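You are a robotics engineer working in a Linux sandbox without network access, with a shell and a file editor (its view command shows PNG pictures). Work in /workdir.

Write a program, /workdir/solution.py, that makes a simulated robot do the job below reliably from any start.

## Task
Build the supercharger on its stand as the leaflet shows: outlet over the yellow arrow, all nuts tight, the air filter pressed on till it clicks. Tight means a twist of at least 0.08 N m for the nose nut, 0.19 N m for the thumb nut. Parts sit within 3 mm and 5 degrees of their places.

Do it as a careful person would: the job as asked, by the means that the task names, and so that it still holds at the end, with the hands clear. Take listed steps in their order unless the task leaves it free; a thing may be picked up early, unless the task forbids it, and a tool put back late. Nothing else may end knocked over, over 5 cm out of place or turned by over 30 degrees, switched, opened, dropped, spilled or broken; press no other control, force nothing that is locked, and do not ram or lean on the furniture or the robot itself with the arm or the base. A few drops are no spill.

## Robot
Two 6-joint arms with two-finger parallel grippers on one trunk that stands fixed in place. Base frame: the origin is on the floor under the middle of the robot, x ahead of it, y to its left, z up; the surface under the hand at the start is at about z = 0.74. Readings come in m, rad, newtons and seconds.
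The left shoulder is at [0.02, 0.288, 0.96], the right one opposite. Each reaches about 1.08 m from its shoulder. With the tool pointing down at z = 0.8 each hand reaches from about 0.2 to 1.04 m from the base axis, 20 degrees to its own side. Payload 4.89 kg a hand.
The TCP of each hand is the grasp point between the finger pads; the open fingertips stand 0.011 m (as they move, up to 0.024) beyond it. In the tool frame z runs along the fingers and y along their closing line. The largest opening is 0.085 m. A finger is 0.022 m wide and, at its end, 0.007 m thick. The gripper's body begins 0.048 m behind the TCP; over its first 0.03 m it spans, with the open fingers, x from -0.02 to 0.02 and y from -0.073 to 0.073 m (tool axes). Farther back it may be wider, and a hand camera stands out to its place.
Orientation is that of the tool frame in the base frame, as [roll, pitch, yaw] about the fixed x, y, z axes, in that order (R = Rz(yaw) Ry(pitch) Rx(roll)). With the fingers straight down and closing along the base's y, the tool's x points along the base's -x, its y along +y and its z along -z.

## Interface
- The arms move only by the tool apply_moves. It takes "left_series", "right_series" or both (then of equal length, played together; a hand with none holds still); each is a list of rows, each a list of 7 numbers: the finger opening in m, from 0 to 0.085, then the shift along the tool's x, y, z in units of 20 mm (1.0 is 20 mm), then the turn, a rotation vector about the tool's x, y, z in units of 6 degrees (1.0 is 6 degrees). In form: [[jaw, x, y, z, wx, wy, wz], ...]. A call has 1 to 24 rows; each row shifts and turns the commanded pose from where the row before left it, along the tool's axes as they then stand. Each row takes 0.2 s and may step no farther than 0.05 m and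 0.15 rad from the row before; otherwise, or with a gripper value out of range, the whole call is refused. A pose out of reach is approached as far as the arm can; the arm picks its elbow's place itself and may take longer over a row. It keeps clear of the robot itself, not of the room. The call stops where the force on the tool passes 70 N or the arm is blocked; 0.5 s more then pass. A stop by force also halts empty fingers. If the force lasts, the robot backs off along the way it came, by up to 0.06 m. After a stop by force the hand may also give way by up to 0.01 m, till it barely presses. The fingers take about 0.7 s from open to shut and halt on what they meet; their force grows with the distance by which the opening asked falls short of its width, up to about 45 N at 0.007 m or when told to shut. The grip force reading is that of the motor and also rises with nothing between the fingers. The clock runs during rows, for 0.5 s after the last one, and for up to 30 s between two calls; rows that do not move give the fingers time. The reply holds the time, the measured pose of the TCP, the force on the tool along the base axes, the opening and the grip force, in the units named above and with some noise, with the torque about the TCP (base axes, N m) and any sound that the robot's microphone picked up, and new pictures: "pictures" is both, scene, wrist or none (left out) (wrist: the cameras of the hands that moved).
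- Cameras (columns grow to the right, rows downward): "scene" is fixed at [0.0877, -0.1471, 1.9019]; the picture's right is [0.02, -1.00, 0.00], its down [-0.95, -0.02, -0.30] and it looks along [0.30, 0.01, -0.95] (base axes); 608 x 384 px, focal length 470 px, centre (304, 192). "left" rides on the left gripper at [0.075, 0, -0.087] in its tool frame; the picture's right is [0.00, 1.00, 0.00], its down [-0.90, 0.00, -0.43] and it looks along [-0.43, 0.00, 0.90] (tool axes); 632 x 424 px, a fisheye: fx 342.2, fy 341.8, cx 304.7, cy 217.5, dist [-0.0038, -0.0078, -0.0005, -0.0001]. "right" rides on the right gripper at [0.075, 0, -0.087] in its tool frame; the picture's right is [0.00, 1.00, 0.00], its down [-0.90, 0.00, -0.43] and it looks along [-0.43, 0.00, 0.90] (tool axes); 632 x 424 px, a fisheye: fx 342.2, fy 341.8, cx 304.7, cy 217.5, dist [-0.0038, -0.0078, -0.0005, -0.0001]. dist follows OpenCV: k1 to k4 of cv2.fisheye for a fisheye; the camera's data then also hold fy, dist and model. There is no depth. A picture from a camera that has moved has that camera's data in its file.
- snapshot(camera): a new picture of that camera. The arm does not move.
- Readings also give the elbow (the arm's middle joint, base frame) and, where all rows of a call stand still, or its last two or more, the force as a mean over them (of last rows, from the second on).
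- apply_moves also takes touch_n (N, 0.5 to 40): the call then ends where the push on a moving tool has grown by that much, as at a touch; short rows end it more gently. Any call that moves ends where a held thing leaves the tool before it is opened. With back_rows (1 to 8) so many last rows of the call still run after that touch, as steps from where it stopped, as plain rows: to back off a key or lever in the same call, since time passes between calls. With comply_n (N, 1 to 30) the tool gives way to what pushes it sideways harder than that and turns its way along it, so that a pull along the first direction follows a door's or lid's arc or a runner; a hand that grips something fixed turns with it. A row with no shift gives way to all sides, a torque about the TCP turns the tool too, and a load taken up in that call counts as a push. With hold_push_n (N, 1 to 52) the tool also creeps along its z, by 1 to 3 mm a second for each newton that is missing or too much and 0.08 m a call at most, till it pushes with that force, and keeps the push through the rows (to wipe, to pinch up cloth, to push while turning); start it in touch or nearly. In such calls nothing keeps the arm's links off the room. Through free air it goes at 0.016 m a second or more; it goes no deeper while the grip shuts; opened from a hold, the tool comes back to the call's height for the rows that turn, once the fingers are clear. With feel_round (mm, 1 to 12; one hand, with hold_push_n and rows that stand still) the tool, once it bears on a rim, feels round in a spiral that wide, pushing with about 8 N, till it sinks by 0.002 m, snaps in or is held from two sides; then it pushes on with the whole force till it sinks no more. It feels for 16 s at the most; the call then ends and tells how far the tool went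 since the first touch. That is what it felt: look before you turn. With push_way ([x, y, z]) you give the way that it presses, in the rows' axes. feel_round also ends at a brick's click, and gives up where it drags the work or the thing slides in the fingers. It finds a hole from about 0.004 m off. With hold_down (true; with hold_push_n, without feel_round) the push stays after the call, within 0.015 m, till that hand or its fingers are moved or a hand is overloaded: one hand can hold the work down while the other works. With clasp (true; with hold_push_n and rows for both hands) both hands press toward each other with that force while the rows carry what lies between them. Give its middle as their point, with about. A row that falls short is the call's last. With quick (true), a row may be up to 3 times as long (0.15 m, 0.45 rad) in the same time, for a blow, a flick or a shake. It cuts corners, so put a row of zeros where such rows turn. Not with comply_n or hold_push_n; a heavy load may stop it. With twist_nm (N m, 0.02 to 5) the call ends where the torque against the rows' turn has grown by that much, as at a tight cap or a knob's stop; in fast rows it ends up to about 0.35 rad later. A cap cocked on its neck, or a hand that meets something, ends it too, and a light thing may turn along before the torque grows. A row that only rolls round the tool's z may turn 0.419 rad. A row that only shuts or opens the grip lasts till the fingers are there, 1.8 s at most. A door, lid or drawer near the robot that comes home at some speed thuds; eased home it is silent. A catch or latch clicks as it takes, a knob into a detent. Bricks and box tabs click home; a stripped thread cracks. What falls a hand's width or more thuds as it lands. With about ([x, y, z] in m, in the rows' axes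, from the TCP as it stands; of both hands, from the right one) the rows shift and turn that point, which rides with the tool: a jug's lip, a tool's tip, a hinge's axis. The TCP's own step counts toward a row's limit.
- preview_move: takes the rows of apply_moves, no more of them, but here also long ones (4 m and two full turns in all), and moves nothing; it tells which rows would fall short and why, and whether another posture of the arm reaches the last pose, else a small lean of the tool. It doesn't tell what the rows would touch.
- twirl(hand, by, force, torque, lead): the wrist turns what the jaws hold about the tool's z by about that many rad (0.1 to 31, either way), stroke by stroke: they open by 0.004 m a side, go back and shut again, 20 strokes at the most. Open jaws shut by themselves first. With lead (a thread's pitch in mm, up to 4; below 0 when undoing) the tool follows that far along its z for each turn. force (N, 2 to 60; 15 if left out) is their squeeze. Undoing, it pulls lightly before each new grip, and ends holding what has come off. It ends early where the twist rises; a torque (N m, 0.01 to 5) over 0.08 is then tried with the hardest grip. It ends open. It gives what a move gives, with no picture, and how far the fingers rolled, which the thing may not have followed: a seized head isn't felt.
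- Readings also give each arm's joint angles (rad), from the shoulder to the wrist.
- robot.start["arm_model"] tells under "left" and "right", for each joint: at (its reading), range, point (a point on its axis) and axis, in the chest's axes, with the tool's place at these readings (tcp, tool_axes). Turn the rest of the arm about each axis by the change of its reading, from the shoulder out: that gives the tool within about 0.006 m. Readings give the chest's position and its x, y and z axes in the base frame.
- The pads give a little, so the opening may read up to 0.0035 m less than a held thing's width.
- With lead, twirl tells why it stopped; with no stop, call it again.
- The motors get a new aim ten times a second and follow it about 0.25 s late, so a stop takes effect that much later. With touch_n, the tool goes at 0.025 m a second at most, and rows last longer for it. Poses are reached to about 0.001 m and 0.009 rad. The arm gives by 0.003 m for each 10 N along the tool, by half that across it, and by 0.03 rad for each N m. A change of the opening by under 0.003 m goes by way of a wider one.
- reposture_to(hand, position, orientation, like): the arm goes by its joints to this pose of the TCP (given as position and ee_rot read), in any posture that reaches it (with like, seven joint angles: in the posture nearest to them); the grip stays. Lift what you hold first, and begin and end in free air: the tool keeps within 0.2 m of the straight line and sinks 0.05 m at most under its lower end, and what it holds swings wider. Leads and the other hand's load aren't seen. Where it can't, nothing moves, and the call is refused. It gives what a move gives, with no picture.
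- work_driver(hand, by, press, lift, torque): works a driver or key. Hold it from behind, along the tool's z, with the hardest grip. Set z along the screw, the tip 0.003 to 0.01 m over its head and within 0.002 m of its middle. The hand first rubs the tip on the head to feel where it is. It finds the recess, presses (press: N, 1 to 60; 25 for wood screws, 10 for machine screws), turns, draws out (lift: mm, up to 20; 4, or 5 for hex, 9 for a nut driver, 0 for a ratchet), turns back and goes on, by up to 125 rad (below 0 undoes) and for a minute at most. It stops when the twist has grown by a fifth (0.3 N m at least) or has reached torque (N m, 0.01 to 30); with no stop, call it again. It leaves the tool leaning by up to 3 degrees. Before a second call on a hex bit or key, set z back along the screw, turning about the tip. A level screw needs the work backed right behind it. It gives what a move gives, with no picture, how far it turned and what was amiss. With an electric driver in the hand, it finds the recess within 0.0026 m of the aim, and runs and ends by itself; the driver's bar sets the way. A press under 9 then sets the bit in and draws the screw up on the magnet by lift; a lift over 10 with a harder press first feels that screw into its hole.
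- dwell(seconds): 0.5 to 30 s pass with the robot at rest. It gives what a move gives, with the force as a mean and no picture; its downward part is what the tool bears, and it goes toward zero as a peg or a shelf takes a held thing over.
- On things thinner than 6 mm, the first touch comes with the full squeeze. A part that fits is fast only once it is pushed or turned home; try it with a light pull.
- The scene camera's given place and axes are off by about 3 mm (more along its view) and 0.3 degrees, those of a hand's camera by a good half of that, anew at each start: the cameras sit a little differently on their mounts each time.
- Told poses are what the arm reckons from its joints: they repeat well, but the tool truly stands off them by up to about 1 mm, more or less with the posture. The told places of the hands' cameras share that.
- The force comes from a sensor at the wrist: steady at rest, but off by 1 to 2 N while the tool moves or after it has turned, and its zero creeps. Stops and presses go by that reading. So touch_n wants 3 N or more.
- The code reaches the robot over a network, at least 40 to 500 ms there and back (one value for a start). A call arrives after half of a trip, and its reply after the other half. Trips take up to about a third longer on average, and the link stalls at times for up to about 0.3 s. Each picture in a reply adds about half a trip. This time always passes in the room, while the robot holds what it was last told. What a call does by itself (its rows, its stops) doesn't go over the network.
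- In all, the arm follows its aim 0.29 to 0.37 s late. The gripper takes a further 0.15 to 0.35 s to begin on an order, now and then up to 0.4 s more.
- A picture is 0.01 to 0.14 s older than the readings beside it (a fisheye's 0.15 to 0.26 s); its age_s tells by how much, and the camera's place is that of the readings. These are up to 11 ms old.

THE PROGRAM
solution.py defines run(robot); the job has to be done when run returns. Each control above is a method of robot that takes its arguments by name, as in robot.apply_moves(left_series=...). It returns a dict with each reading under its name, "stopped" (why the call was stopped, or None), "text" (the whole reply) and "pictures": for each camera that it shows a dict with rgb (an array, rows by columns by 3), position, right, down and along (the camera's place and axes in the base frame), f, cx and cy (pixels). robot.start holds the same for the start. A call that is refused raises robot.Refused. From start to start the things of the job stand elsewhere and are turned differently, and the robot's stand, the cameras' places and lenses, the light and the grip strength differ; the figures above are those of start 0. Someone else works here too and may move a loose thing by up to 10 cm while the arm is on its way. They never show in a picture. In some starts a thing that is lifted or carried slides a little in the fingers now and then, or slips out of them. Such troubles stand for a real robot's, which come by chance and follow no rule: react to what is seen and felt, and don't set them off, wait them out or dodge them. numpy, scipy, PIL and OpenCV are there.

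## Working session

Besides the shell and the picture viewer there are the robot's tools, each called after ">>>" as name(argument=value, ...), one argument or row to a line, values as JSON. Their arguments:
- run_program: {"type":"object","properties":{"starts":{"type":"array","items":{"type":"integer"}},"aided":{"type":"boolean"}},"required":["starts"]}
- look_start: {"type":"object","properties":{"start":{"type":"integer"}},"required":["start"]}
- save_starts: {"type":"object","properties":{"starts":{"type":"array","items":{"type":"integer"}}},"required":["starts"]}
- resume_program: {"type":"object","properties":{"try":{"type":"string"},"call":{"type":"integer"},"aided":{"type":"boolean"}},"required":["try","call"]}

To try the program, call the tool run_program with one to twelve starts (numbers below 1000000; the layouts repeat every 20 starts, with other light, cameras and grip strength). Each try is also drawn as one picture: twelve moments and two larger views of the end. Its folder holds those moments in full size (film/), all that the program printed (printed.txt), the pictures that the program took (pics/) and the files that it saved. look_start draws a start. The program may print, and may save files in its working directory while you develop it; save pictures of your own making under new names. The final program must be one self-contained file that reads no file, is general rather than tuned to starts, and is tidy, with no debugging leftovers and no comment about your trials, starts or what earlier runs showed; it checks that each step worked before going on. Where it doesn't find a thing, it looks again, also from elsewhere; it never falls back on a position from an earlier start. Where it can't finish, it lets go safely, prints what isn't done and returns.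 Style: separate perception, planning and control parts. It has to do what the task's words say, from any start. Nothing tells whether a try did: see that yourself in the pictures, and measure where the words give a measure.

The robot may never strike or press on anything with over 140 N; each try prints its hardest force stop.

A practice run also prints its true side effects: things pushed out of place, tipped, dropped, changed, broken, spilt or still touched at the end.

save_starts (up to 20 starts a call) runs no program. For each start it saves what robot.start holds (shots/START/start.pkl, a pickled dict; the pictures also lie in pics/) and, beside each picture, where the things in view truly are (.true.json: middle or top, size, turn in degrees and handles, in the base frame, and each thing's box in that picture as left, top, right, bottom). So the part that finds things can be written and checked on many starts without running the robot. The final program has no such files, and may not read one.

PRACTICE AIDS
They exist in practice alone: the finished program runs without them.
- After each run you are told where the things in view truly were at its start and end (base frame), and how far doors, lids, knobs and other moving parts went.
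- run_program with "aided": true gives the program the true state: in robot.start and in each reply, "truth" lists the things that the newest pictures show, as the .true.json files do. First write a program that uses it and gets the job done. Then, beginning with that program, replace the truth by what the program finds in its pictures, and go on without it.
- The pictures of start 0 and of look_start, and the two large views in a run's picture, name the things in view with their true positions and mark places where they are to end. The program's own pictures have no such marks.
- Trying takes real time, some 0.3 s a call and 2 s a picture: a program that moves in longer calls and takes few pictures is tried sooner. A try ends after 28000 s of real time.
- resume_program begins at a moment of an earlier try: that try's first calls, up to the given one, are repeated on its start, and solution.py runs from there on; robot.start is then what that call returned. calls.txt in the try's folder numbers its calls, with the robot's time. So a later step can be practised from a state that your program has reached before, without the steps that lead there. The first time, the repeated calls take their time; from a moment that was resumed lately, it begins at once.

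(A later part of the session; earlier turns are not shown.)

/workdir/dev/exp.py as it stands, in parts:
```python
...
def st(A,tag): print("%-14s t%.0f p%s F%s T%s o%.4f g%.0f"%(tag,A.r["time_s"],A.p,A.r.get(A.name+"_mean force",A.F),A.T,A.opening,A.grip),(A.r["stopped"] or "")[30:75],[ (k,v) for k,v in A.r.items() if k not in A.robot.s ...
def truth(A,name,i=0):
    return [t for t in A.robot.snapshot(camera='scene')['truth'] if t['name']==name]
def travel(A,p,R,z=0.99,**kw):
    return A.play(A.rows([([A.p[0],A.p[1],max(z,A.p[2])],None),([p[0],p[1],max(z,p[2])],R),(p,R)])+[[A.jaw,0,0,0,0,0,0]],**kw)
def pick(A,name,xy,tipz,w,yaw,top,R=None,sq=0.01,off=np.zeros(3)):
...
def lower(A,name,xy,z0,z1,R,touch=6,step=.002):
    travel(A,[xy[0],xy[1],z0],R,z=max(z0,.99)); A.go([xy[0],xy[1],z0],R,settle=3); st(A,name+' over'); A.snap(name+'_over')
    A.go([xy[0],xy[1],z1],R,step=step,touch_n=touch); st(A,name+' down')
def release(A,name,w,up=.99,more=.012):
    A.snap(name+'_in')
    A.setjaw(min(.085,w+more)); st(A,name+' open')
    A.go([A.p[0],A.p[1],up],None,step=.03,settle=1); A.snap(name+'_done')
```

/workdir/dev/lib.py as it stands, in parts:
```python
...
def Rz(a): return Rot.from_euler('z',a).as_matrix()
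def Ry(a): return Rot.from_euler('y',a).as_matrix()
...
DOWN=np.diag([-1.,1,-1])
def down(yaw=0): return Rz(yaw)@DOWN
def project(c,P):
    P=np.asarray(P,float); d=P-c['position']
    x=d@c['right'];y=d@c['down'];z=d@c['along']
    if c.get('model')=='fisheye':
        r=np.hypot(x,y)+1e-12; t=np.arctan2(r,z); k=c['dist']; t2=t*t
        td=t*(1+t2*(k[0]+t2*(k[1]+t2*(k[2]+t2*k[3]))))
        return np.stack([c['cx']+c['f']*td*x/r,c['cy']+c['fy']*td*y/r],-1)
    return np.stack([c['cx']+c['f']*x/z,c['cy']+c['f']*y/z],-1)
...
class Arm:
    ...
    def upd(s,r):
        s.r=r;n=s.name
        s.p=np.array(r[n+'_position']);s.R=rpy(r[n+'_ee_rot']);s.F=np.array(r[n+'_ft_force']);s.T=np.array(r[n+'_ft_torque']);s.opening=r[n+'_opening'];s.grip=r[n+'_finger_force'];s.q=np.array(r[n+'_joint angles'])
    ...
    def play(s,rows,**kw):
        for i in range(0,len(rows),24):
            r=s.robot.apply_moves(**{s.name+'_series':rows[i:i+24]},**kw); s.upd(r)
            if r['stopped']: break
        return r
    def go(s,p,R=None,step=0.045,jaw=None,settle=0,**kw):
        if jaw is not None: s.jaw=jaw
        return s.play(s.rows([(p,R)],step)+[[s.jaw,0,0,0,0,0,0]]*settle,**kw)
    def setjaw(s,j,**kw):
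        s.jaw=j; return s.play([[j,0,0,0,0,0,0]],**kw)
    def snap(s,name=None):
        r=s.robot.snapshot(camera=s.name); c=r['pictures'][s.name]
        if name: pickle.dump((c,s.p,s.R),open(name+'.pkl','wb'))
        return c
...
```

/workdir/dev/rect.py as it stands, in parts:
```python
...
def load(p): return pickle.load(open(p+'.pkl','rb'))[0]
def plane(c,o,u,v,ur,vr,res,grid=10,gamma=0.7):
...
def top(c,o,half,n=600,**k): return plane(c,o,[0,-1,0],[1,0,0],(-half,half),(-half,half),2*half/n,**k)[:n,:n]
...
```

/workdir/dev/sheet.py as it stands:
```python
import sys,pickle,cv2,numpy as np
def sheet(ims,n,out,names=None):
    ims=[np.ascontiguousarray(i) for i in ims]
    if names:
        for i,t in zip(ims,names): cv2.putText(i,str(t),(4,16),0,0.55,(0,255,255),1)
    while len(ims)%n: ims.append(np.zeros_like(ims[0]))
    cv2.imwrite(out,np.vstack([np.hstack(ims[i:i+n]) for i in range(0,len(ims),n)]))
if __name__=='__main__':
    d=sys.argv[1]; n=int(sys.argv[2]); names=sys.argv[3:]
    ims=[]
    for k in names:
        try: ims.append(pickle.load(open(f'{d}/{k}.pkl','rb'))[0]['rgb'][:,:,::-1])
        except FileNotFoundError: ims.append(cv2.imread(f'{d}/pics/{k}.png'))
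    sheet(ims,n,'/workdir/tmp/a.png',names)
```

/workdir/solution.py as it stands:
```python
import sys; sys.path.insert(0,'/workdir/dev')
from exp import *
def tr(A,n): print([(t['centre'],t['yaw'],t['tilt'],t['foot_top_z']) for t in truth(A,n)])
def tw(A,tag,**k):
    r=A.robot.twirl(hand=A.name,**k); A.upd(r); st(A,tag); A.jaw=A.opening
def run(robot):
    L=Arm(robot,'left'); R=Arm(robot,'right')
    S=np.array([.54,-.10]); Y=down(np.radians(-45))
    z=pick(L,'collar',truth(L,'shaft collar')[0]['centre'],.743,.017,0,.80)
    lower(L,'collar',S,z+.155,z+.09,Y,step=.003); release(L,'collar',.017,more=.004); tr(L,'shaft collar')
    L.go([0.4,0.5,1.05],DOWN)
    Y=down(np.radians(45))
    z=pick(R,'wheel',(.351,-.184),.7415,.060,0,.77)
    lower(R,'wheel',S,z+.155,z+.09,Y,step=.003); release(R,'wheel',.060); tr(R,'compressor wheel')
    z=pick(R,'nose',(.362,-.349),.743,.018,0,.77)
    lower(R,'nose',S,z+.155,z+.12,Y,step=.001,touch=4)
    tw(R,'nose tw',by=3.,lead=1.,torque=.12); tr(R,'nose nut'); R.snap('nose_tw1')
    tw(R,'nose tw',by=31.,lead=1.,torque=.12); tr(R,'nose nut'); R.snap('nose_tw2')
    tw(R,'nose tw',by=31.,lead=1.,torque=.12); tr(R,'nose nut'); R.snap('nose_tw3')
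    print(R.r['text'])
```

```bash
cd /workdir; head -9 runs/007_start0/printed.txt | cut -c1-130; ls -l --time-style=full-iso runs/007_start0/*.pkl | awk '{print $7,$9}' | sort | cut -c1-8,35- | tr '\n' ' '; ls -l --time-style=full-iso solution.py; awk '$2>404' runs/007_start0/calls.txt | tr '\n' ';';  python3 dev/sheet.py runs/007_start0 3 collar_pre nose_tw1 nose_tw3
```

```text
collar at      t336 p[ 0.4071 -0.0397  0.7678] F[-0.9 -2.1  1.1] T[ 0.29 -0.12 -0.01] o0.0368 g0  
collar grip    t338 p[ 0.4074 -0.0399  0.7667] F[-0.58, -2.2, 0.6] T[ 0.33 -0.09 -0.01] o0.0076 g0  
collar up      t340 p[ 0.4062 -0.0397  0.8075] F[-0.7 -2.8 -0.1] T[ 0.39 -0.11 -0.06] o0.0076 g0  
collar over    t346 p[ 0.5397 -0.1006  0.922 ] F[-0.53, -1.04, -0.44] T[ 0.11 -0.05  0.01] o0.0076 g0  
collar down    t349 p[ 0.5399 -0.1003  0.8972] F[ 0.4 -0.1  1.3] T[ 0.04  0.09 -0.01] o0.0076 g2  the force on the tool changed by
collar open    t351 p[ 0.5399 -0.1003  0.8972] F[0.24, 0.08, 0.33] T[-0.03  0.03 -0.01] o0.0209 g0  
[([0.424, 0.022, 0.745], 135.0, 0, [0.74, 0.75])]
wheel at       t366 p[ 0.3512 -0.1832  0.7605] F[-0.1 -0.3  0.3] T[ 0.05 -0.04  0.02] o0.0804 g0  
wheel grip     t368 p[ 0.3511 -0.1832  0.7605] F[-0.33, -0.23, 0.23] T[ 0.04 -0.1   0.01] o0.0580 g44  
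06:32:37/collar_pre.pkl 06:32:41/collar_grip.pkl 06:32:49/collar_over.pkl 06:32:53/collar_in.pkl 06:32:57/collar_done.pkl 06:33:06/wheel_pre.pkl 06:33:15/wheel_grip.pkl 06:33:28/wheel_over.pkl 06:33:38/wheel_in.pkl 06:33:45/wheel_done.pkl 06:33:52/nose_pre.pkl 06:33:59/nose_grip.pkl 06:34:13/nose_over.pkl 06:34:49/nose_tw1.pkl 06:36:38/nose_tw2.pkl 06:37:57/nose_tw3.pkl -rw-r--r-- 1 agent agent 1133 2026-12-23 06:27:48.010838737 +0000 solution.py
227 407.7 s apply_moves;228 416.6 s twirl;229 416.9 s snapshot;230 417.4 s snapshot;231 479.8 s twirl;232 480.0 s snapshot;233 480.4 s snapshot;234 542.7 s twirl;235 542.9 s snapshot;236 543.3 s snapshot;
```

View /workdir/tmp/a.png

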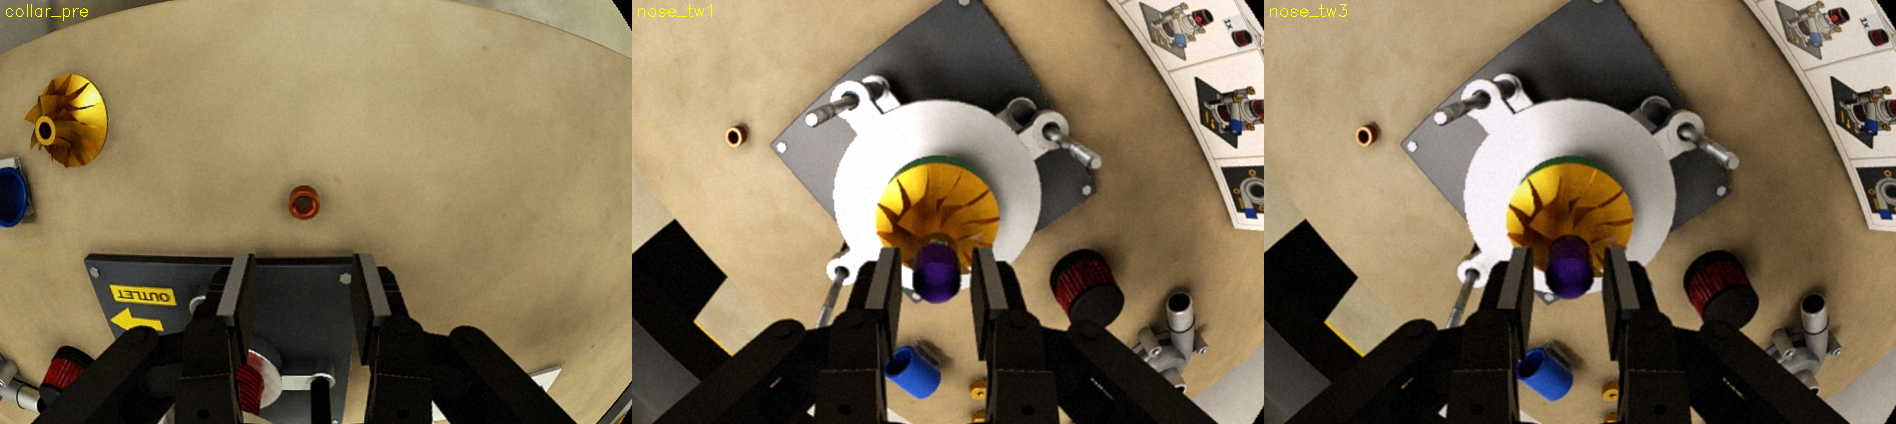

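```bash
cd /workdir
cat >> dev/exp.py <<'EOF'
def tr(A,n): print([(t['centre'],t['yaw'],t['tilt'],t['foot_top_z']) for t in truth(A,n)])
def tw(A,tag,**k):
    r=A.robot.twirl(hand=A.name,**k); A.upd(r); st(A,tag); A.jaw=A.opening
def roll(A,ang,step=.41,pre=[],post=[],**kw):
    n=int(np.ceil(abs(ang)/step)); return A.play(pre+[[A.jaw,0,0,0,0,0,float(ang/n/np.radians(6))]]*n+post,**kw)
EOF
cat > solution.py <<'EOF'
import sys; sys.path.insert(0,'/workdir/dev')
from exp import *
def strokes(A,name,w,n,sq,log=True,**kw):
    for i in range(n):
        A.jaw=w+.007; A.setjaw(A.jaw); roll(A,-2.8-A.q[6],**kw)
        if log: st(A,'back %.2f'%A.q[6])
        A.setjaw(w-sq)
        if log: st(A,'shut')
        roll(A,2.8-A.q[6],**kw); st(A,'turn %.2f'%A.q[6]); 
        if log: tr(A,name)
        A.jaw=w+.007; A.play([[A.jaw,0,0,0,0,0,0]]*3+[[A.jaw,0,0,.045,0,0,0]])
def run(robot):
    L=Arm(robot,'left'); R=Arm(robot,'right')
    S=np.array([.54,-.10]); Y=down(np.radians(-45))
    L.jaw=.037; travel(L,[.407,-.04,.835],DOWN)
    for z in (.82,.80,.785,.77):
        L.go([.407,-.04,z]); print(z,end=''); tr(L,'shaft collar')
    z=pick(L,'collar',truth(L,'shaft collar')[0]['centre'],.743,.017,0,.80)
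    lower(L,'collar',S,z+.155,z+.09,Y,step=.003); release(L,'collar',.017,more=.004); tr(L,'shaft collar')
    L.go([0.4,0.5,1.05],DOWN)
    Y=down(np.radians(45))
    z=pick(R,'wheel',(.351,-.184),.759,.018,0,.77); tr(R,'compressor wheel')
    lower(R,'wheel',S,z+.155,z+.09,Y,step=.003); release(R,'wheel',R.opening); tr(R,'compressor wheel')
    z=pick(R,'nose',(.362,-.349),.745,.018,0,.77)
    lower(R,'nose',S,z+.155,z+.12,down(np.radians(160)),step=.001,touch=4)
    R.go(R.p+[0,0,-.001]); R.setjaw(.0155); roll(R,2.8-R.q[6]); st(R,'first'); tr(R,'nose nut')
    strokes(R,'nose nut',.0175,2,.002)
    try: strokes(R,'nose nut',.0175,2,.002,step=1.2,quick=True)
    except robot.Refused as e:
        print(e); strokes(R,'nose nut',.0175,2,.002,step=.445,quick=True)
    strokes(R,'nose nut',.0175,2,.001)
    roll(R,-R.q[6])
    tw(R,'nose tw',by=10.,lead=1.,torque=.12); tr(R,'nose nut'); tr(R,'rotor'); R.snap('nose_tw2')
    tw(R,'nose tw',by=2.,lead=1.,torque=.2); tr(R,'nose nut'); tr(R,'rotor')
    R.go(R.p+[0,0,.08])
    V=np.array([.616,-.4815]); R.jaw=.07
    travel(R,[V[0],V[1],.99],down(np.radians(20)))
    z=pick(R,'vol',V,.787,.05,86,.81); tr(R,'volute')
    travel(R,[.58,-.3,1.0],down(0),z=1.)
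    lower(R,'vol',S,z+.16,z+.08,down(np.radians(-90)),step=.003); release(R,'vol',.05); tr(R,'volute')
    travel(R,[.496,-.28,.90],Rz(np.pi/2)@Ry(-.6)@DOWN); R.snap('outlet1')
    travel(R,[.54,-.22,.93],DOWN); R.snap('outlet2')
    z=pick(R,'th',(.421,-.346),.743,.025,0,.77)
    lower(R,'th',S+[0,-.072],z+.16,z+.12,down(np.radians(160)),step=.001,touch=4); tr(R,'thumb nut')
    R.go(R.p+[0,0,-.001]); R.setjaw(.023); roll(R,2.8-R.q[6]); st(R,'first'); tr(R,'thumb nut')
    strokes(R,'thumb nut',.025,2,.002)
    R.snap('th2')
EOF
```

```text
(no output)
```

>>> resume_program(
  try="006_start0",
  call=182,
  aided=true,
)

```text
start 0: the program ran to its end; ended at 661 s after 162 calls; force stops 0; side effects: none; picture: runs/008_start0/film.png
truly, at the start (base frame, m): rotor middle [0.625, 0.065, 0.822], turned -90.0 degrees; stator middle [0.559, 0.045, 0.765], turned -83.0 degrees; cooling jacket middle [0.378, 0.038, 0.769], turned -128.0 degrees; long spacer middle [0.345, 0.116, 0.767], turned -9.0 degrees; long spacer middle [0.644, -0.063, 0.767], turned 67.0 degrees; long spacer middle [0.713, 0.185, 0.767], turned 77.0 degrees; long spacer middle [0.652, -0.169, 0.767], turned -32.0 degrees; back plate middle [0.506, 0.22, 0.749], turned -40.0 degrees; sealed bearing middle [0.318, 0.185, 0.746], turned -165.0 degrees; seal ring middle [0.477, -0.266, 0.748], turned 110.0 degrees; shaft collar middle [0.407, -0.04, 0.745], turned 133.0 degrees; compressor wheel middle [0.351, -0.184, 0.753], turned 76.0 degrees; volute middle [0.617, -0.467, 0.775], turned 86.0 degrees; outlet coupler middle [0.39, -0.26, 0.763], turned 90.0 degrees; nose nut middle [0.362, -0.349, 0.75], turned 134.0 degrees; thumb nut middle [0.421, -0.346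, 0.748], turned -38.0 degrees
truly, at the end (base frame, m): rotor middle [0.54, -0.1, 0.814], turned -91.0 degrees; long spacer middle [0.469, -0.1, 0.793], turned -162.0 degrees; long spacer middle [0.611, -0.1, 0.793], turned 24.0 degrees; long spacer middle [0.54, -0.029, 0.793], turned 11.0 degrees; long spacer middle [0.54, -0.171, 0.793], turned 11.0 degrees; back plate middle [0.54, -0.1, 0.83], turned -90.0 degrees; sealed bearing middle [0.54, -0.1, 0.833], turned -162.0 degrees; seal ring middle [0.54, -0.1, 0.837], turned 109.0 degrees; shaft collar middle [0.54, -0.1, 0.844], turned 90.0 degrees; compressor wheel middle [0.352, -0.182, 0.753], turned 76.0 degrees; volute middle [0.54, -0.115, 0.864], turned -90.0 degrees; outlet coupler middle [0.39, -0.26, 0.763], turned 90.0 degrees; nose nut middle [0.54, -0.1, 0.885], turned -67.0 degrees; thumb nut middle [0.54, -0.171, 0.877], turned -87.0 degrees; thumb nut middle [0.472, -0.55, 0.748], turned -30.0 degrees; thumb nut middle [0.384, -0.409, 0.748], turned 58.0 degrees
l grip       t564 p[ 0.6158 -0.481   0.8077] F[-0.76, -0.53, 2.35] T[ 0.09 -0.31  0.07] o0.0519 g45  
vol up         t566 p[ 0.616  -0.4808  0.8478] F[-1.  -0.7 -2.3] T[ 0.14 -0.08  0.04] o0.0519 g45  
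[([0.617, -0.466, 0.815], 86.0, 0, [0.78, 0.85])]
vol over       t576 p[ 0.5403 -0.1002  0.9674] F[-5.27, -2.81, 7.9] T[ 0.7  -0.73  0.32] o0.0519 g45  
vol down       t583 p[ 0.5403 -0.101   0.8969] F[-0.5  0.  -2.8] T[-0.03 -0.11  0.08] o0.0519 g45 : the force on the tool changed by as much as 
vol open       t585 p[ 0.5403 -0.0999  0.8968] F[-0.02, -0.09, -0.31] T[-0.01  0.05  0.02] o0.0624 g0  
[([0.54, -0.115, 0.864], -90.0, 0, [0.829, 0.899])]
th at          t607 p[ 0.4209 -0.3462  0.7666] F[ 2.7  1.5 -4.8] T[-0.33  0.34 -0.12] o0.0456 g0  
th grip        t608 p[ 0.4207 -0.3464  0.7673] F[2.38, 1.41, -4.89] T[-0.28  0.31 -0.12] o0.0248 g40  
th up          t611 p[ 0.4208 -0.3456  0.8066] F[ 2.4  1.  -5.5] T[-0.27  0.29 -0.15] o0.0248 g40  
th over        t620 p[ 0.5399 -0.1715  0.9261] F[5.43, 3.2, -11.68] T[-0.75  0.65 -0.32] o0.0248 g40  
th down        t628 p[ 0.5407 -0.1711  0.8981] F[ 0.6 -0.2 -0.5] T[0.03 0.02 0.03] o0.0244 g40  the force on the tool changed by as much as  
[([0.54, -0.171, 0.879], 120.0, 0, [0.871, 0.888]), ([0.472, -0.55, 0.748], -30.0, 0, [0.74, 0.757]), ([0.384, -0.409, 0.748], 58.0, 0, [0.74, 0.757])]
first          t635 p[ 0.5399 -0.1715  0.8967] F[-6.1 -1.6 12.9] T[ 0.8  -0.73  0.39] o0.0244 g4  
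[([0.54, -0.171, 0.879], 170.0, 0, [0.87, 0.887]), ([0.472, -0.55, 0.748], -30.0, 0, [0.74, 0.757]), ([0.384, -0.409, 0.748], 58.0, 0, [0.74, 0.757])]
back -2.80     t641 p[ 0.5399 -0.1723  0.8977] F[ 0.6 -0.6 -1.2] T[ 0.07  0.08 -0.01] o0.0321 g0  
shut           t642 p[ 0.5401 -0.1712  0.8978] F[0.8, 1.44, -0.79] T[0.14 0.05 0.  ] o0.0248 g7  
turn 2.80      t646 p[ 0.5396 -0.1715  0.8969] F[-8.5 -3.5 13.7] T[ 0.85 -0.66  0.38] o0.0239 g4  
[([0.54, -0.171, 0.878], -132.0, 0, [0.869, 0.886]), ([0.472, -0.55, 0.748], -30.0, 0, [0.74, 0.757]), ([0.384, -0.409, 0.748], 58.0, 0, [0.74, 0.757])]
back -2.80     t653 p[ 0.5399 -0.1716  0.8964] F[ 0.4 -0.7 -0.4] T[0.08 0.05 0.01] o0.0321 g0  
shut           t655 p[ 0.54   -0.1713  0.8965] F[0.59, 0.37, -0.41] T[0.13 0.04 0.02] o0.0248 g7  
turn 2.81      t658 p[ 0.5398 -0.1715  0.8961] F[-6.3 -2.4 13.1] T[ 0.76 -0.76  0.38] o0.0248 g7  
[([0.54, -0.171, 0.877], -87.0, 0, [0.868, 0.885]), ([0.472, -0.55, 0.748], -30.0, 0, [0.74, 0.757]), ([0.384, -0.409, 0.748], 58.0, 0, [0.74, 0.757])]
```

```bash
cd /workdir; head -72 runs/008_start0/printed.txt | grep -vE " (at|over|up|open) |^shut" | cut -c1-150;  python3 dev/sheet.py runs/008_start0 3 wheel_grip vol_grip vol_over outlet1 outlet2 th2
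```

```text
0.82[([0.407, -0.04, 0.745], 133.0, 0, [0.74, 0.75])]
0.8[([0.421, 0.011, 0.745], 135.0, 0, [0.74, 0.75])]
0.785[([0.424, 0.022, 0.745], 135.0, 0, [0.74, 0.75])]
0.77[([0.424, 0.022, 0.745], 135.0, 0, [0.74, 0.75])]
collar grip    t347 p[0.4234 0.0223 0.7673] F[-0.43, -2.24, 0.37] T[ 0.28  0.   -0.01] o0.0164 g36  
collar down    t360 p[ 0.5405 -0.1005  0.8662] F[-0.2 -0.5  0.9] T[0.07 0.   0.  ] o0.0164 g36  the force on the tool changed by as much as  
[([0.54, -0.1, 0.844], 90.0, 0, [0.839, 0.849])]
wheel grip     t379 p[ 0.3533 -0.1841  0.7903] F[-4.01, -1.06, 32.65] T[-0.07  0.01  0.  ] o0.0032 g8  
[([0.352, -0.182, 0.753], 76.0, 0, [0.74, 0.766])]
wheel down     t392 p[ 0.5406 -0.0997  0.8945] F[0.2 0.7 0.3] T[-0.11  0.02 -0.02] o0.0099 g11 : the force on the tool changed by as much as 
[([0.352, -0.182, 0.753], 76.0, 0, [0.74, 0.766])]
nose grip      t406 p[ 0.362  -0.3491  0.7694] F[-0.88, -0.25, 3.29] T[ 0.09 -0.06  0.07] o0.0172 g42  
nose down      t422 p[ 0.5401 -0.0999  0.911 ] F[ 0.  -0.5  0.3] T[ 0.01 -0.04  0.01] o0.0172 g42 : the force on the tool changed by as much as 
first          t428 p[ 0.5401 -0.0996  0.9101] F[-5.5 -2.8 13. ] T[ 0.7  -0.74  0.39] o0.0172 g7  
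[([0.54, -0.1, 0.891], -5.0, 0, [0.881, 0.901])]
back -2.80     t434 p[ 0.5401 -0.0995  0.91  ] F[ 0.1  0.3 -0.3] T[-0.05  0.02  0.  ] o0.0239 g0  
turn 2.80      t439 p[ 0.5398 -0.0994  0.9094] F[-6.2 -2.8 13.4] T[ 0.71 -0.82  0.38] o0.0181 g10  
[([0.54, -0.1, 0.89], 34.0, 0, [0.88, 0.9])]
back -2.80     t446 p[ 0.54   -0.0993  0.909 ] F[0.2 0.  0.2] T[-0.01  0.01  0.02] o0.0244 g0  
turn 2.80      t451 p[ 0.54   -0.0997  0.9088] F[-5.9 -2.6 13.4] T[ 0.68 -0.81  0.39] o0.0172 g8  
[([0.54, -0.1, 0.889], 85.0, 0, [0.879, 0.899])]
row 1 steps farther than a row can; nothing moved
back -2.79     t460 p[ 0.5398 -0.0994  0.908 ] F[ 0.1  0.4 -0.8] T[-0.07  0.01  0.02] o0.0239 g0  
turn 2.79      t465 p[ 0.5398 -0.0996  0.9075] F[-5.9 -2.6 13.1] T[ 0.67 -0.75  0.39] o0.0181 g10  
[([0.54, -0.099, 0.888], 125.0, 0, [0.878, 0.898])]
back -2.79     t472 p[ 0.5398 -0.1001  0.9073] F[ 0.5  0.2 -0.4] T[-0.02  0.08  0.01] o0.0244 g0  
turn 2.79      t478 p[ 0.5402 -0.0997  0.9072] F[-6.2 -2.6 13.3] T[ 0.68 -0.78  0.36] o0.0172 g8  
[([0.54, -0.1, 0.888], 176.0, 0, [0.878, 0.898])]
back -2.80     t486 p[ 0.5399 -0.0996  0.9063] F[-0.1 -0.3 -0.3] T[ 0.03 -0.02 -0.01] o0.0239 g0  
turn 2.80      t492 p[ 0.5401 -0.1001  0.9063] F[-6.  -2.9 12.9] T[ 0.71 -0.76  0.38] o0.0181 g6  
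[([0.54, -0.1, 0.887], -144.0, 0, [0.877, 0.897])]
back -2.80     t500 p[ 0.5401 -0.0998  0.9055] F[-0.1 -0.1 -0.7] T[ 0.01 -0.02  0.01] o0.0244 g0  
turn -2.30     t503 p[ 0.5401 -0.0997  0.9054] F[ 0.2 -0.1 -0.4] T[-0.01  0.01  0.04] o0.0172 g3  the held thing left the tool; the commanded  
[([0.54, -0.1, 0.886], -161.0, 0, [0.876, 0.896])]
nose tw        t535 p[ 0.5405 -0.0997  0.9044] F[-3.38, -1.96, 7.61] T[ 0.44 -0.44  0.22] o0.0276 g0  the torque asked for [('fingers rolled', 4.451),
[([0.54, -0.1, 0.886], -65.0, 0, [0.876, 0.896])]
[([0.54, -0.1, 0.814], -91.0, 0, [0.742, 0.886])]
nose tw        t550 p[ 0.5404 -0.0996  0.9044] F[-3.68, -2.3, 8.28] T[ 0.54 -0.48  0.24] o0.0267 g0  the torque asked for [('fingers rolled', 0.244), 
[([0.54, -0.1, 0.885], -67.0, 0, [0.875, 0.895])]
[([0.54, -0.1, 0.814], -91.0, 0, [0.742, 0.886])]
vol grip       t564 p[ 0.6158 -0.481   0.8077] F[-0.76, -0.53, 2.35] T[ 0.09 -0.31  0.07] o0.0519 g45  
[([0.617, -0.466, 0.815], 86.0, 0, [0.78, 0.85])]
vol down       t583 p[ 0.5403 -0.101   0.8969] F[-0.5  0.  -2.8] T[-0.03 -0.11  0.08] o0.0519 g45 : the force on the tool changed by as much as 
[([0.54, -0.115, 0.864], -90.0, 0, [0.829, 0.899])]
th grip        t608 p[ 0.4207 -0.3464  0.7673] F[2.38, 1.41, -4.89] T[-0.28  0.31 -0.12] o0.0248 g40  
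th down        t628 p[ 0.5407 -0.1711  0.8981] F[ 0.6 -0.2 -0.5] T[0.03 0.02 0.03] o0.0244 g40  the force on the tool changed by as much as  
[([0.54, -0.171, 0.879], 120.0, 0, [0.871, 0.888]), ([0.472, -0.55, 0.748], -30.0, 0, [0.74, 0.757]), ([0.384, -0.409, 0.748], 58.0, 0, [0.74, 0.757])
first          t635 p[ 0.5399 -0.1715  0.8967] F[-6.1 -1.6 12.9] T[ 0.8  -0.73  0.39] o0.0244 g4  
```

View /workdir/tmp/a.png

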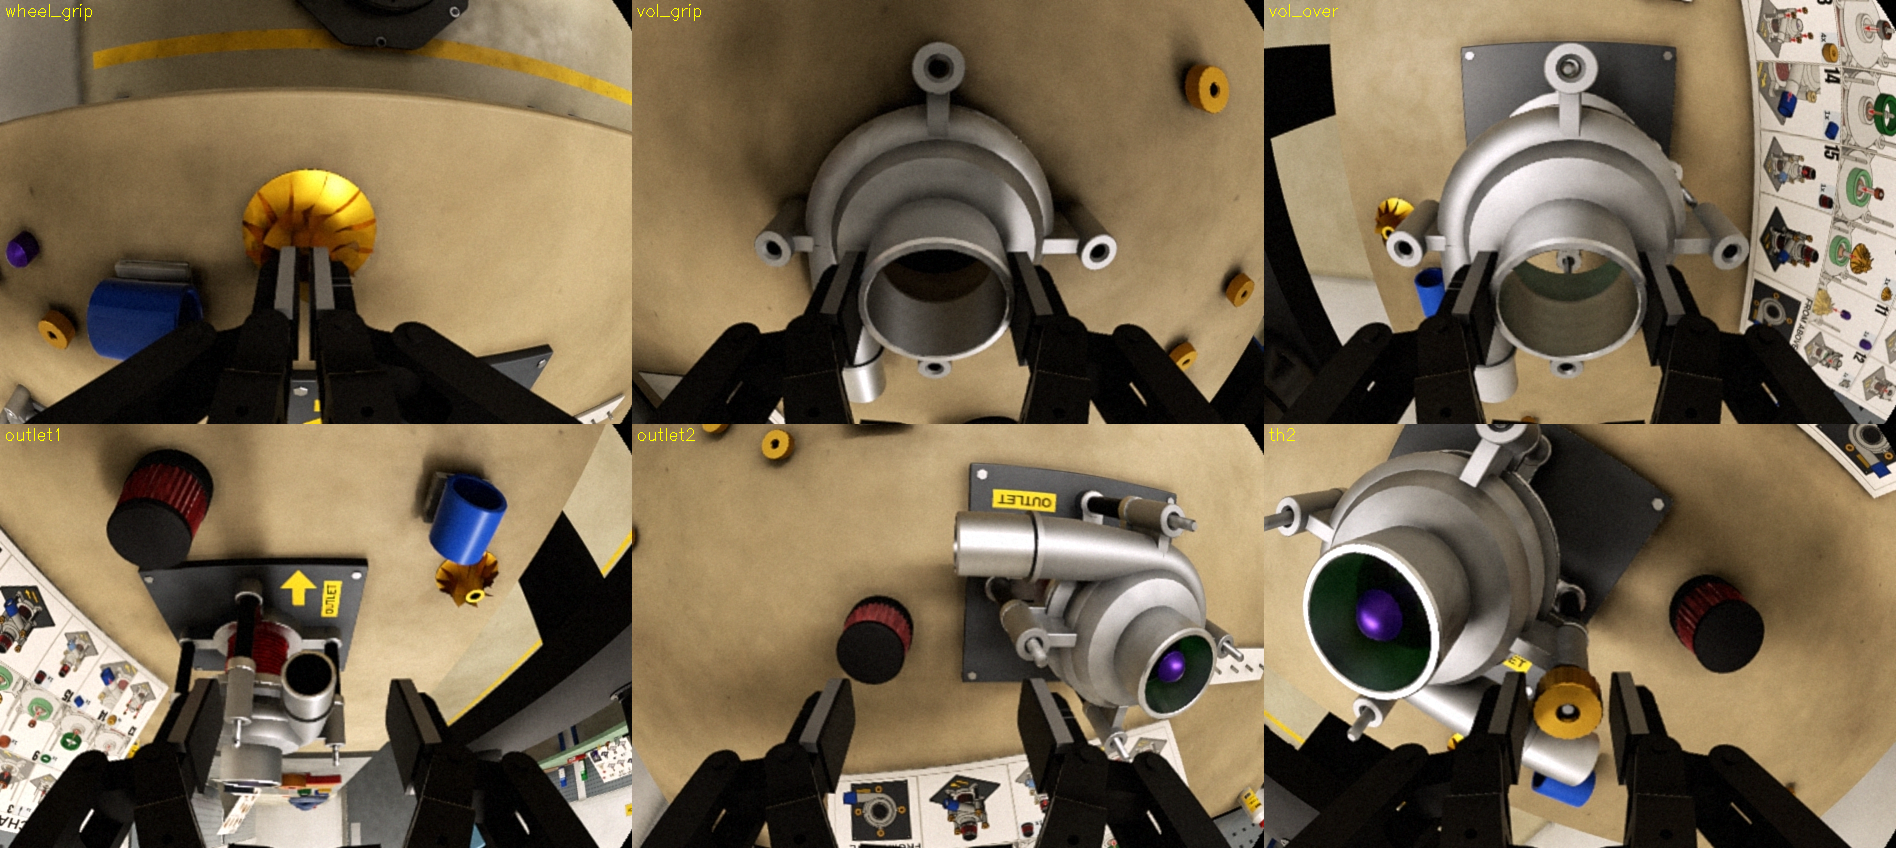

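```bash
cd /workdir
tail -4 runs/008_start0/calls.txt; cat > tmp/m.py <<'EOF'
import sys; sys.path.insert(0,'/workdir/dev')
from rect import *
from scipy.optimize import least_squares
C={k:load('runs/'+k) for k in ['008_start0/outlet1','008_start0/outlet2','006_start0/wheel_over','007_start0/nose_tw1','008_start0/vol_over','008_start0/th2','004_start0/seal0','004_start0/wheel0']}
def blob(c,uv,rad=9):
    x,y=np.round(uv).astype(int)
    if x<rad or y<rad or x>631-rad or y>423-rad: return None
    s=c['rgb'][y-rad:y+rad+1,x-rad:x+rad+1].astype(float).mean(2)
    m=(s>(np.median(s)+np.percentile(s,99.5))/2).astype(np.uint8)
    n,l,st,ce=cv2.connectedComponentsWithStats(m)
    if n<2: return None
    d=[np.hypot(*(e-rad)) if 15<a[4]<160 and abs(a[2]-a[3])<4 else 99 for e,a in zip(ce[1:],st[1:])]
    if min(d)>6: return None
    return ce[1+np.argmin(d)]+[x-rad,y-rad]
b=.0862;M=np.array([[-b,-b,0],[-b,b,0],[b,-b,0],[b,b,0]])+[.54,-.1,.7534]
obs=[(k,i,blob(c,project(c,M[i]))) for k,c in C.items() for i in range(4)]; obs=[o for o in obs if o[2] is not None]
def cam(c,x):
    A=np.array([c['right'],c['down'],c['along']]); B=Rot.from_rotvec(x[3:6]).as_matrix()@A
    return dict(c,position=c['position']+x[:3]@A,right=B[0],down=B[1],along=B[2])
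def res(x): return np.r_[np.concatenate([project(cam(C[k],x),M[i]+[x[6],x[7],0])-o for k,i,o in obs]),x[:3]/.003,x[3:6]/.006]
r=least_squares(res,np.zeros(8),loss='cauchy',f_scale=.5); print(r.x.round(4)); print(res(r.x)[:-6].reshape(-1,2).round(1).T)
x=r.x; pickle.dump(x[:6],open('tmp/calR.pkl','wb')); o=np.array([.54+x[6],-.1+x[7],.829])
a=cam(C['008_start0/outlet1'],x); b=cam(C['008_start0/outlet2'],x); v=cam(load('runs/008_start0/vol_grip'),x)
ims=[plane(a,o+[0,-.110,0],[1,0,0],[0,0,1],(-75,-15),(-5,55),.1,grid=5)[:600,:600],top(b,o+[-.04,-.07,.024],60),top(v,[.616,-.4815,.777],90)]
sheet(ims,3,'tmp/a.png')
EOF
python3 tmp/m.py
```

```text
340 658.4 s apply_moves
341 658.7 s snapshot
342 660.9 s apply_moves
343 661.2 s snapshot
[-0.0007  0.0009  0.0024  0.0011 -0.0044  0.0034 -0.0004  0.0004]
[[ 0.6 -0.  -0.  -1.   0.4 -0.2 -0.1  1.7  0.3  0.2 -0.1 -0.1 -1.   0.2
  -0.5]
 [ 0.5  1.  -0.4 -5.4  0.   0.1  0.6 -0.7 -0.2  0.1  0.1 -0.3  0.1  0.
  -0.2]]
```

View /workdir/tmp/a.png

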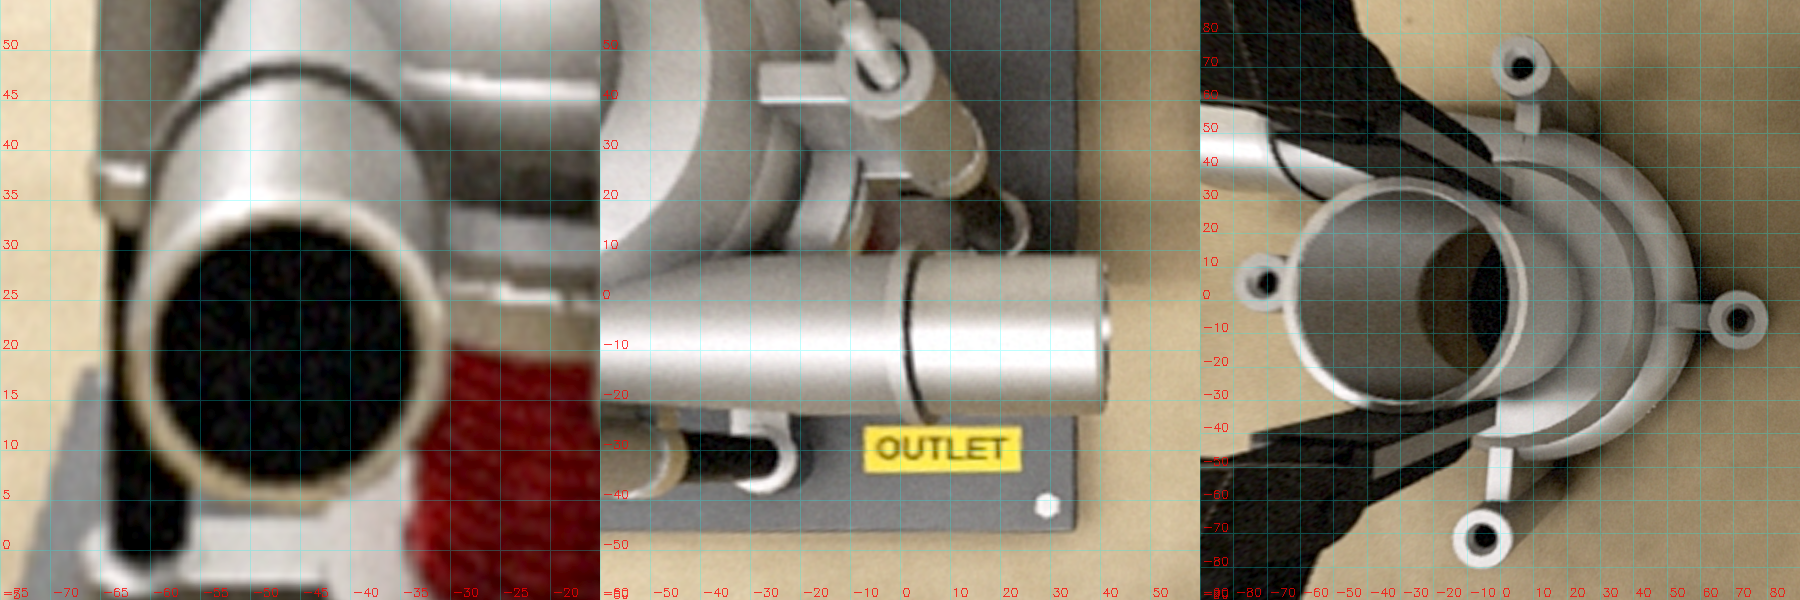

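```bash
cd /workdir
cat > solution.py <<'EOF'
import sys; sys.path.insert(0,'/workdir/dev')
from exp import *
def run(robot):
    L=Arm(robot,'left'); R=Arm(robot,'right')
    S=np.array([.54,-.10])
    R.jaw=.033; roll(R,-R.q[6])
    tw(R,'th tw',by=15.,lead=1.,torque=.3); tr(R,'thumb nut')
    R.go(R.p+[0,0,.08])
    Y=down(np.radians(90))
    z=pick(R,'cpl',(.39,-.26),.753,.041,90,.785); tr(R,'outlet coupler')
    p=np.array([.54-.0465,-.1-.11-.023-.008,z+.849-.7635])
    travel(R,p,Y,z=.93); R.go(p,Y,settle=2); st(R,'cpl pre'); R.snap('cpl_over'); tr(R,'outlet coupler')
    R.go(p+[0,.05,0],Y,step=.002,touch_n=8); st(R,'cpl 1'); tr(R,'outlet coupler')
    R.go(p+[0,.05,0],Y,step=.002,touch_n=20); st(R,'cpl 2'); tr(R,'outlet coupler')
    R.go(p+[0,.05,0],Y,step=.002,touch_n=30); st(R,'cpl 3'); tr(R,'outlet coupler')
    R.go(R.p+[0,-.002,0],Y,step=.001,settle=2); st(R,'cpl pull'); tr(R,'outlet coupler')
    release(R,'cpl',.041); tr(R,'outlet coupler')
    z=pick(R,'filt',(.5825,-.271),.772,.055,0,.792); tr(R,'air filter')
    lower(R,'filt',S,z+.17,z+.12,down(0),step=.002,touch=6); tr(R,'air filter')
    for f in (12,20,30,40):
        R.go([S[0],S[1],z+.12],down(0),step=.001,touch_n=f); st(R,'filt %d'%f); tr(R,'air filter')
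    release(R,'filt',.056); tr(R,'air filter')
    R.jaw=0; R.go([S[0],S[1],.975],down(0),settle=3); R.go([S[0],S[1],.94],down(0),step=.001,touch_n=35); st(R,'press'); tr(R,'air filter')
    R.go([S[0],S[1],1.0],down(0),settle=1)
    R.jaw=.036; travel(R,[.54,-.172,.896],down(np.radians(90)))
    for t in (.45,.6,.8,1.1): tw(R,'th tw %.2f'%t,by=1.5,lead=1.,torque=t); tr(R,'thumb nut')
EOF
```

```text
(no output)
```

>>> resume_program(
  try="008_start0",
  call=343,
  aided=true,
)

```text
start 0: the program ran to its end; ended at 803 s after 70 calls; force stops 2, the hardest at 101 N; side effects: none; picture: runs/009_start0/film.png
truly, at the start (base frame, m): rotor middle [0.625, 0.065, 0.822], turned -90.0 degrees; stator middle [0.559, 0.045, 0.765], turned -83.0 degrees; cooling jacket middle [0.378, 0.038, 0.769], turned -128.0 degrees; long spacer middle [0.345, 0.116, 0.767], turned -9.0 degrees; long spacer middle [0.644, -0.063, 0.767], turned 67.0 degrees; long spacer middle [0.713, 0.185, 0.767], turned 77.0 degrees; long spacer middle [0.652, -0.169, 0.767], turned -32.0 degrees; back plate middle [0.506, 0.22, 0.749], turned -40.0 degrees; sealed bearing middle [0.318, 0.185, 0.746], turned -165.0 degrees; seal ring middle [0.477, -0.266, 0.748], turned 110.0 degrees; shaft collar middle [0.407, -0.04, 0.745], turned 133.0 degrees; compressor wheel middle [0.351, -0.184, 0.753], turned 76.0 degrees; volute middle [0.617, -0.467, 0.775], turned 86.0 degrees; outlet coupler middle [0.39, -0.26, 0.763], turned 90.0 degrees; nose nut middle [0.362, -0.349, 0.75], turned 134.0 degrees; thumb nut middle [0.421, -0.346, 0.748], turned -38.0 degrees
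truly, at the end (base frame, m): rotor middle [0.54, -0.1, 0.814], turned -91.0 degrees; long spacer middle [0.469, -0.1, 0.793], turned -162.0 degrees; long spacer middle [0.54, -0.029, 0.793], turned 11.0 degrees; long spacer middle [0.54, -0.171, 0.793], turned 11.0 degrees; back plate middle [0.54, -0.1, 0.83], turned -90.0 degrees; sealed bearing middle [0.54, -0.1, 0.833], turned -162.0 degrees; seal ring middle [0.54, -0.1, 0.837], turned 109.0 degrees; shaft collar middle [0.539, -0.1, 0.844], turned 89.0 degrees; compressor wheel middle [0.352, -0.182, 0.753], turned 76.0 degrees; volute middle [0.617, -0.467, 0.775], turned 86.0 degrees; outlet coupler middle [0.494, -0.326, 0.763], turned -81.0 degrees; nose nut middle [0.539, -0.1, 0.886], turned -68.0 degrees; thumb nut middle [0.421, -0.346, 0.748], turned -38.0 degrees; thumb nut middle [0.472, -0.55, 0.748], turned -30.0 degrees; thumb nut middle [0.384, -0.409, 0.748], turned 58.0 degrees; thumb nut middle [0.324, -0.445, 0.748], turned 49.0 degrees
8 -0.271   0.8321] F[-2.1 -1.4  4. ] T[ 0.31 -0.28  0.13] o0.0528 g44  
[]
filt over      t711 p[ 0.54   -0.1001  0.9619] F[-1.99, -1.43, 4.56] T[ 0.29 -0.29  0.15] o0.0528 g44  
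filt down      t716 p[ 0.5404 -0.1003  0.9301] F[0. 0. 1.] T[0.02 0.05 0.  ] o0.0528 g44 : the force on the tool changed by as much as 
[]
filt 12        t719 p[ 0.5409 -0.1005  0.9301] F[0.1 0.2 0.7] T[-0.02  0.04 -0.01] o0.0528 g44  the force on the tool changed by as much as  
[]
filt 20        t723 p[ 0.5407 -0.1003  0.9301] F[-0.3 -0.2  1.5] T[ 0.01 -0.01  0.01] o0.0528 g44 : the force on the tool changed by as much as 
[]
filt 30        t727 p[ 0.5415 -0.0999  0.9302] F[-0.2 -0.2  1.9] T[ 0.01  0.02 -0.02] o0.0528 g44 : the force on the tool changed by as much as 
[]
filt 40        t732 p[ 0.5409 -0.1001  0.9298] F[0.3 0.1 2.1] T[-0.03 -0.01  0.02] o0.0528 g44 : the force on the tool changed by as much as 
[]
filt open      t735 p[ 0.5401 -0.1001  0.9287] F[0.01, 0.02, 0.9] T[-0.03  0.01  0.01] o0.0685 g0  
[]
press          t748 p[ 0.5406 -0.0998  0.9398] F[-0.5  0.  -0.3] T[ 0.02 -0.07  0.  ] o0.0000 g36  
[]
th tw 0.45     t764 p[ 0.5391 -0.1711  0.8965] F[0.02, -0.24, -0.28] T[ 0.05 -0.01 -0.02] o0.0125 g0  [('fingers rolled', 1.501), ('strokes', 2)]
[([0.421, -0.346, 0.748], -38.0, 0, [0.74, 0.757]), ([0.472, -0.55, 0.748], -30.0, 0, [0.74, 0.757]), ([0.384, -0.409, 0.748], 58.0, 0, [0.74, 0.757]), ([0.324, -0.445, 0.748], 49.0, 0, [0.74, 0.757])]
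th tw 0.60     t773 p[ 0.5399 -0.1694  0.8967] F[-2.6, -1.14, 4.17] T[ 0.3  -0.33  0.12] o0.0120 g0  [('fingers rolled', 1.501), ('strokes', 2)]
[([0.421, -0.346, 0.748], -38.0, 0, [0.74, 0.757]), ([0.472, -0.55, 0.748], -30.0, 0, [0.74, 0.757]), ([0.384, -0.409, 0.748], 58.0, 0, [0.74, 0.757]), ([0.324, -0.445, 0.748], 49.0, 0, [0.74, 0.757])]
th tw 0.80     t788 p[ 0.5397 -0.1721  0.8968] F[-3.1, -1.26, 5.24] T[ 0.26 -0.36  0.15] o0.0120 g0  [('fingers rolled', 1.501), ('strokes', 2)]
[([0.421, -0.346, 0.748], -38.0, 0, [0.74, 0.757]), ([0.472, -0.55, 0.748], -30.0, 0, [0.74, 0.757]), ([0.384, -0.409, 0.748], 58.0, 0, [0.74, 0.757]), ([0.324, -0.445, 0.748], 49.0, 0, [0.74, 0.757])]
th tw 1.10     t803 p[ 0.5402 -0.1721  0.8968] F[-4.21, -1.11, 5.74] T[ 0.28 -0.45  0.16] o0.0120 g0  [('fingers rolled', 1.501), ('strokes', 2)]
[([0.421, -0.346, 0.748], -38.0, 0, [0.74, 0.757]), ([0.472, -0.55, 0.748], -30.0, 0, [0.74, 0.757]), ([0.384, -0.409, 0.748], 58.0, 0, [0.74, 0.757]), ([0.324, -0.445, 0.748], 49.0, 0, [0.74, 0.757])]
```

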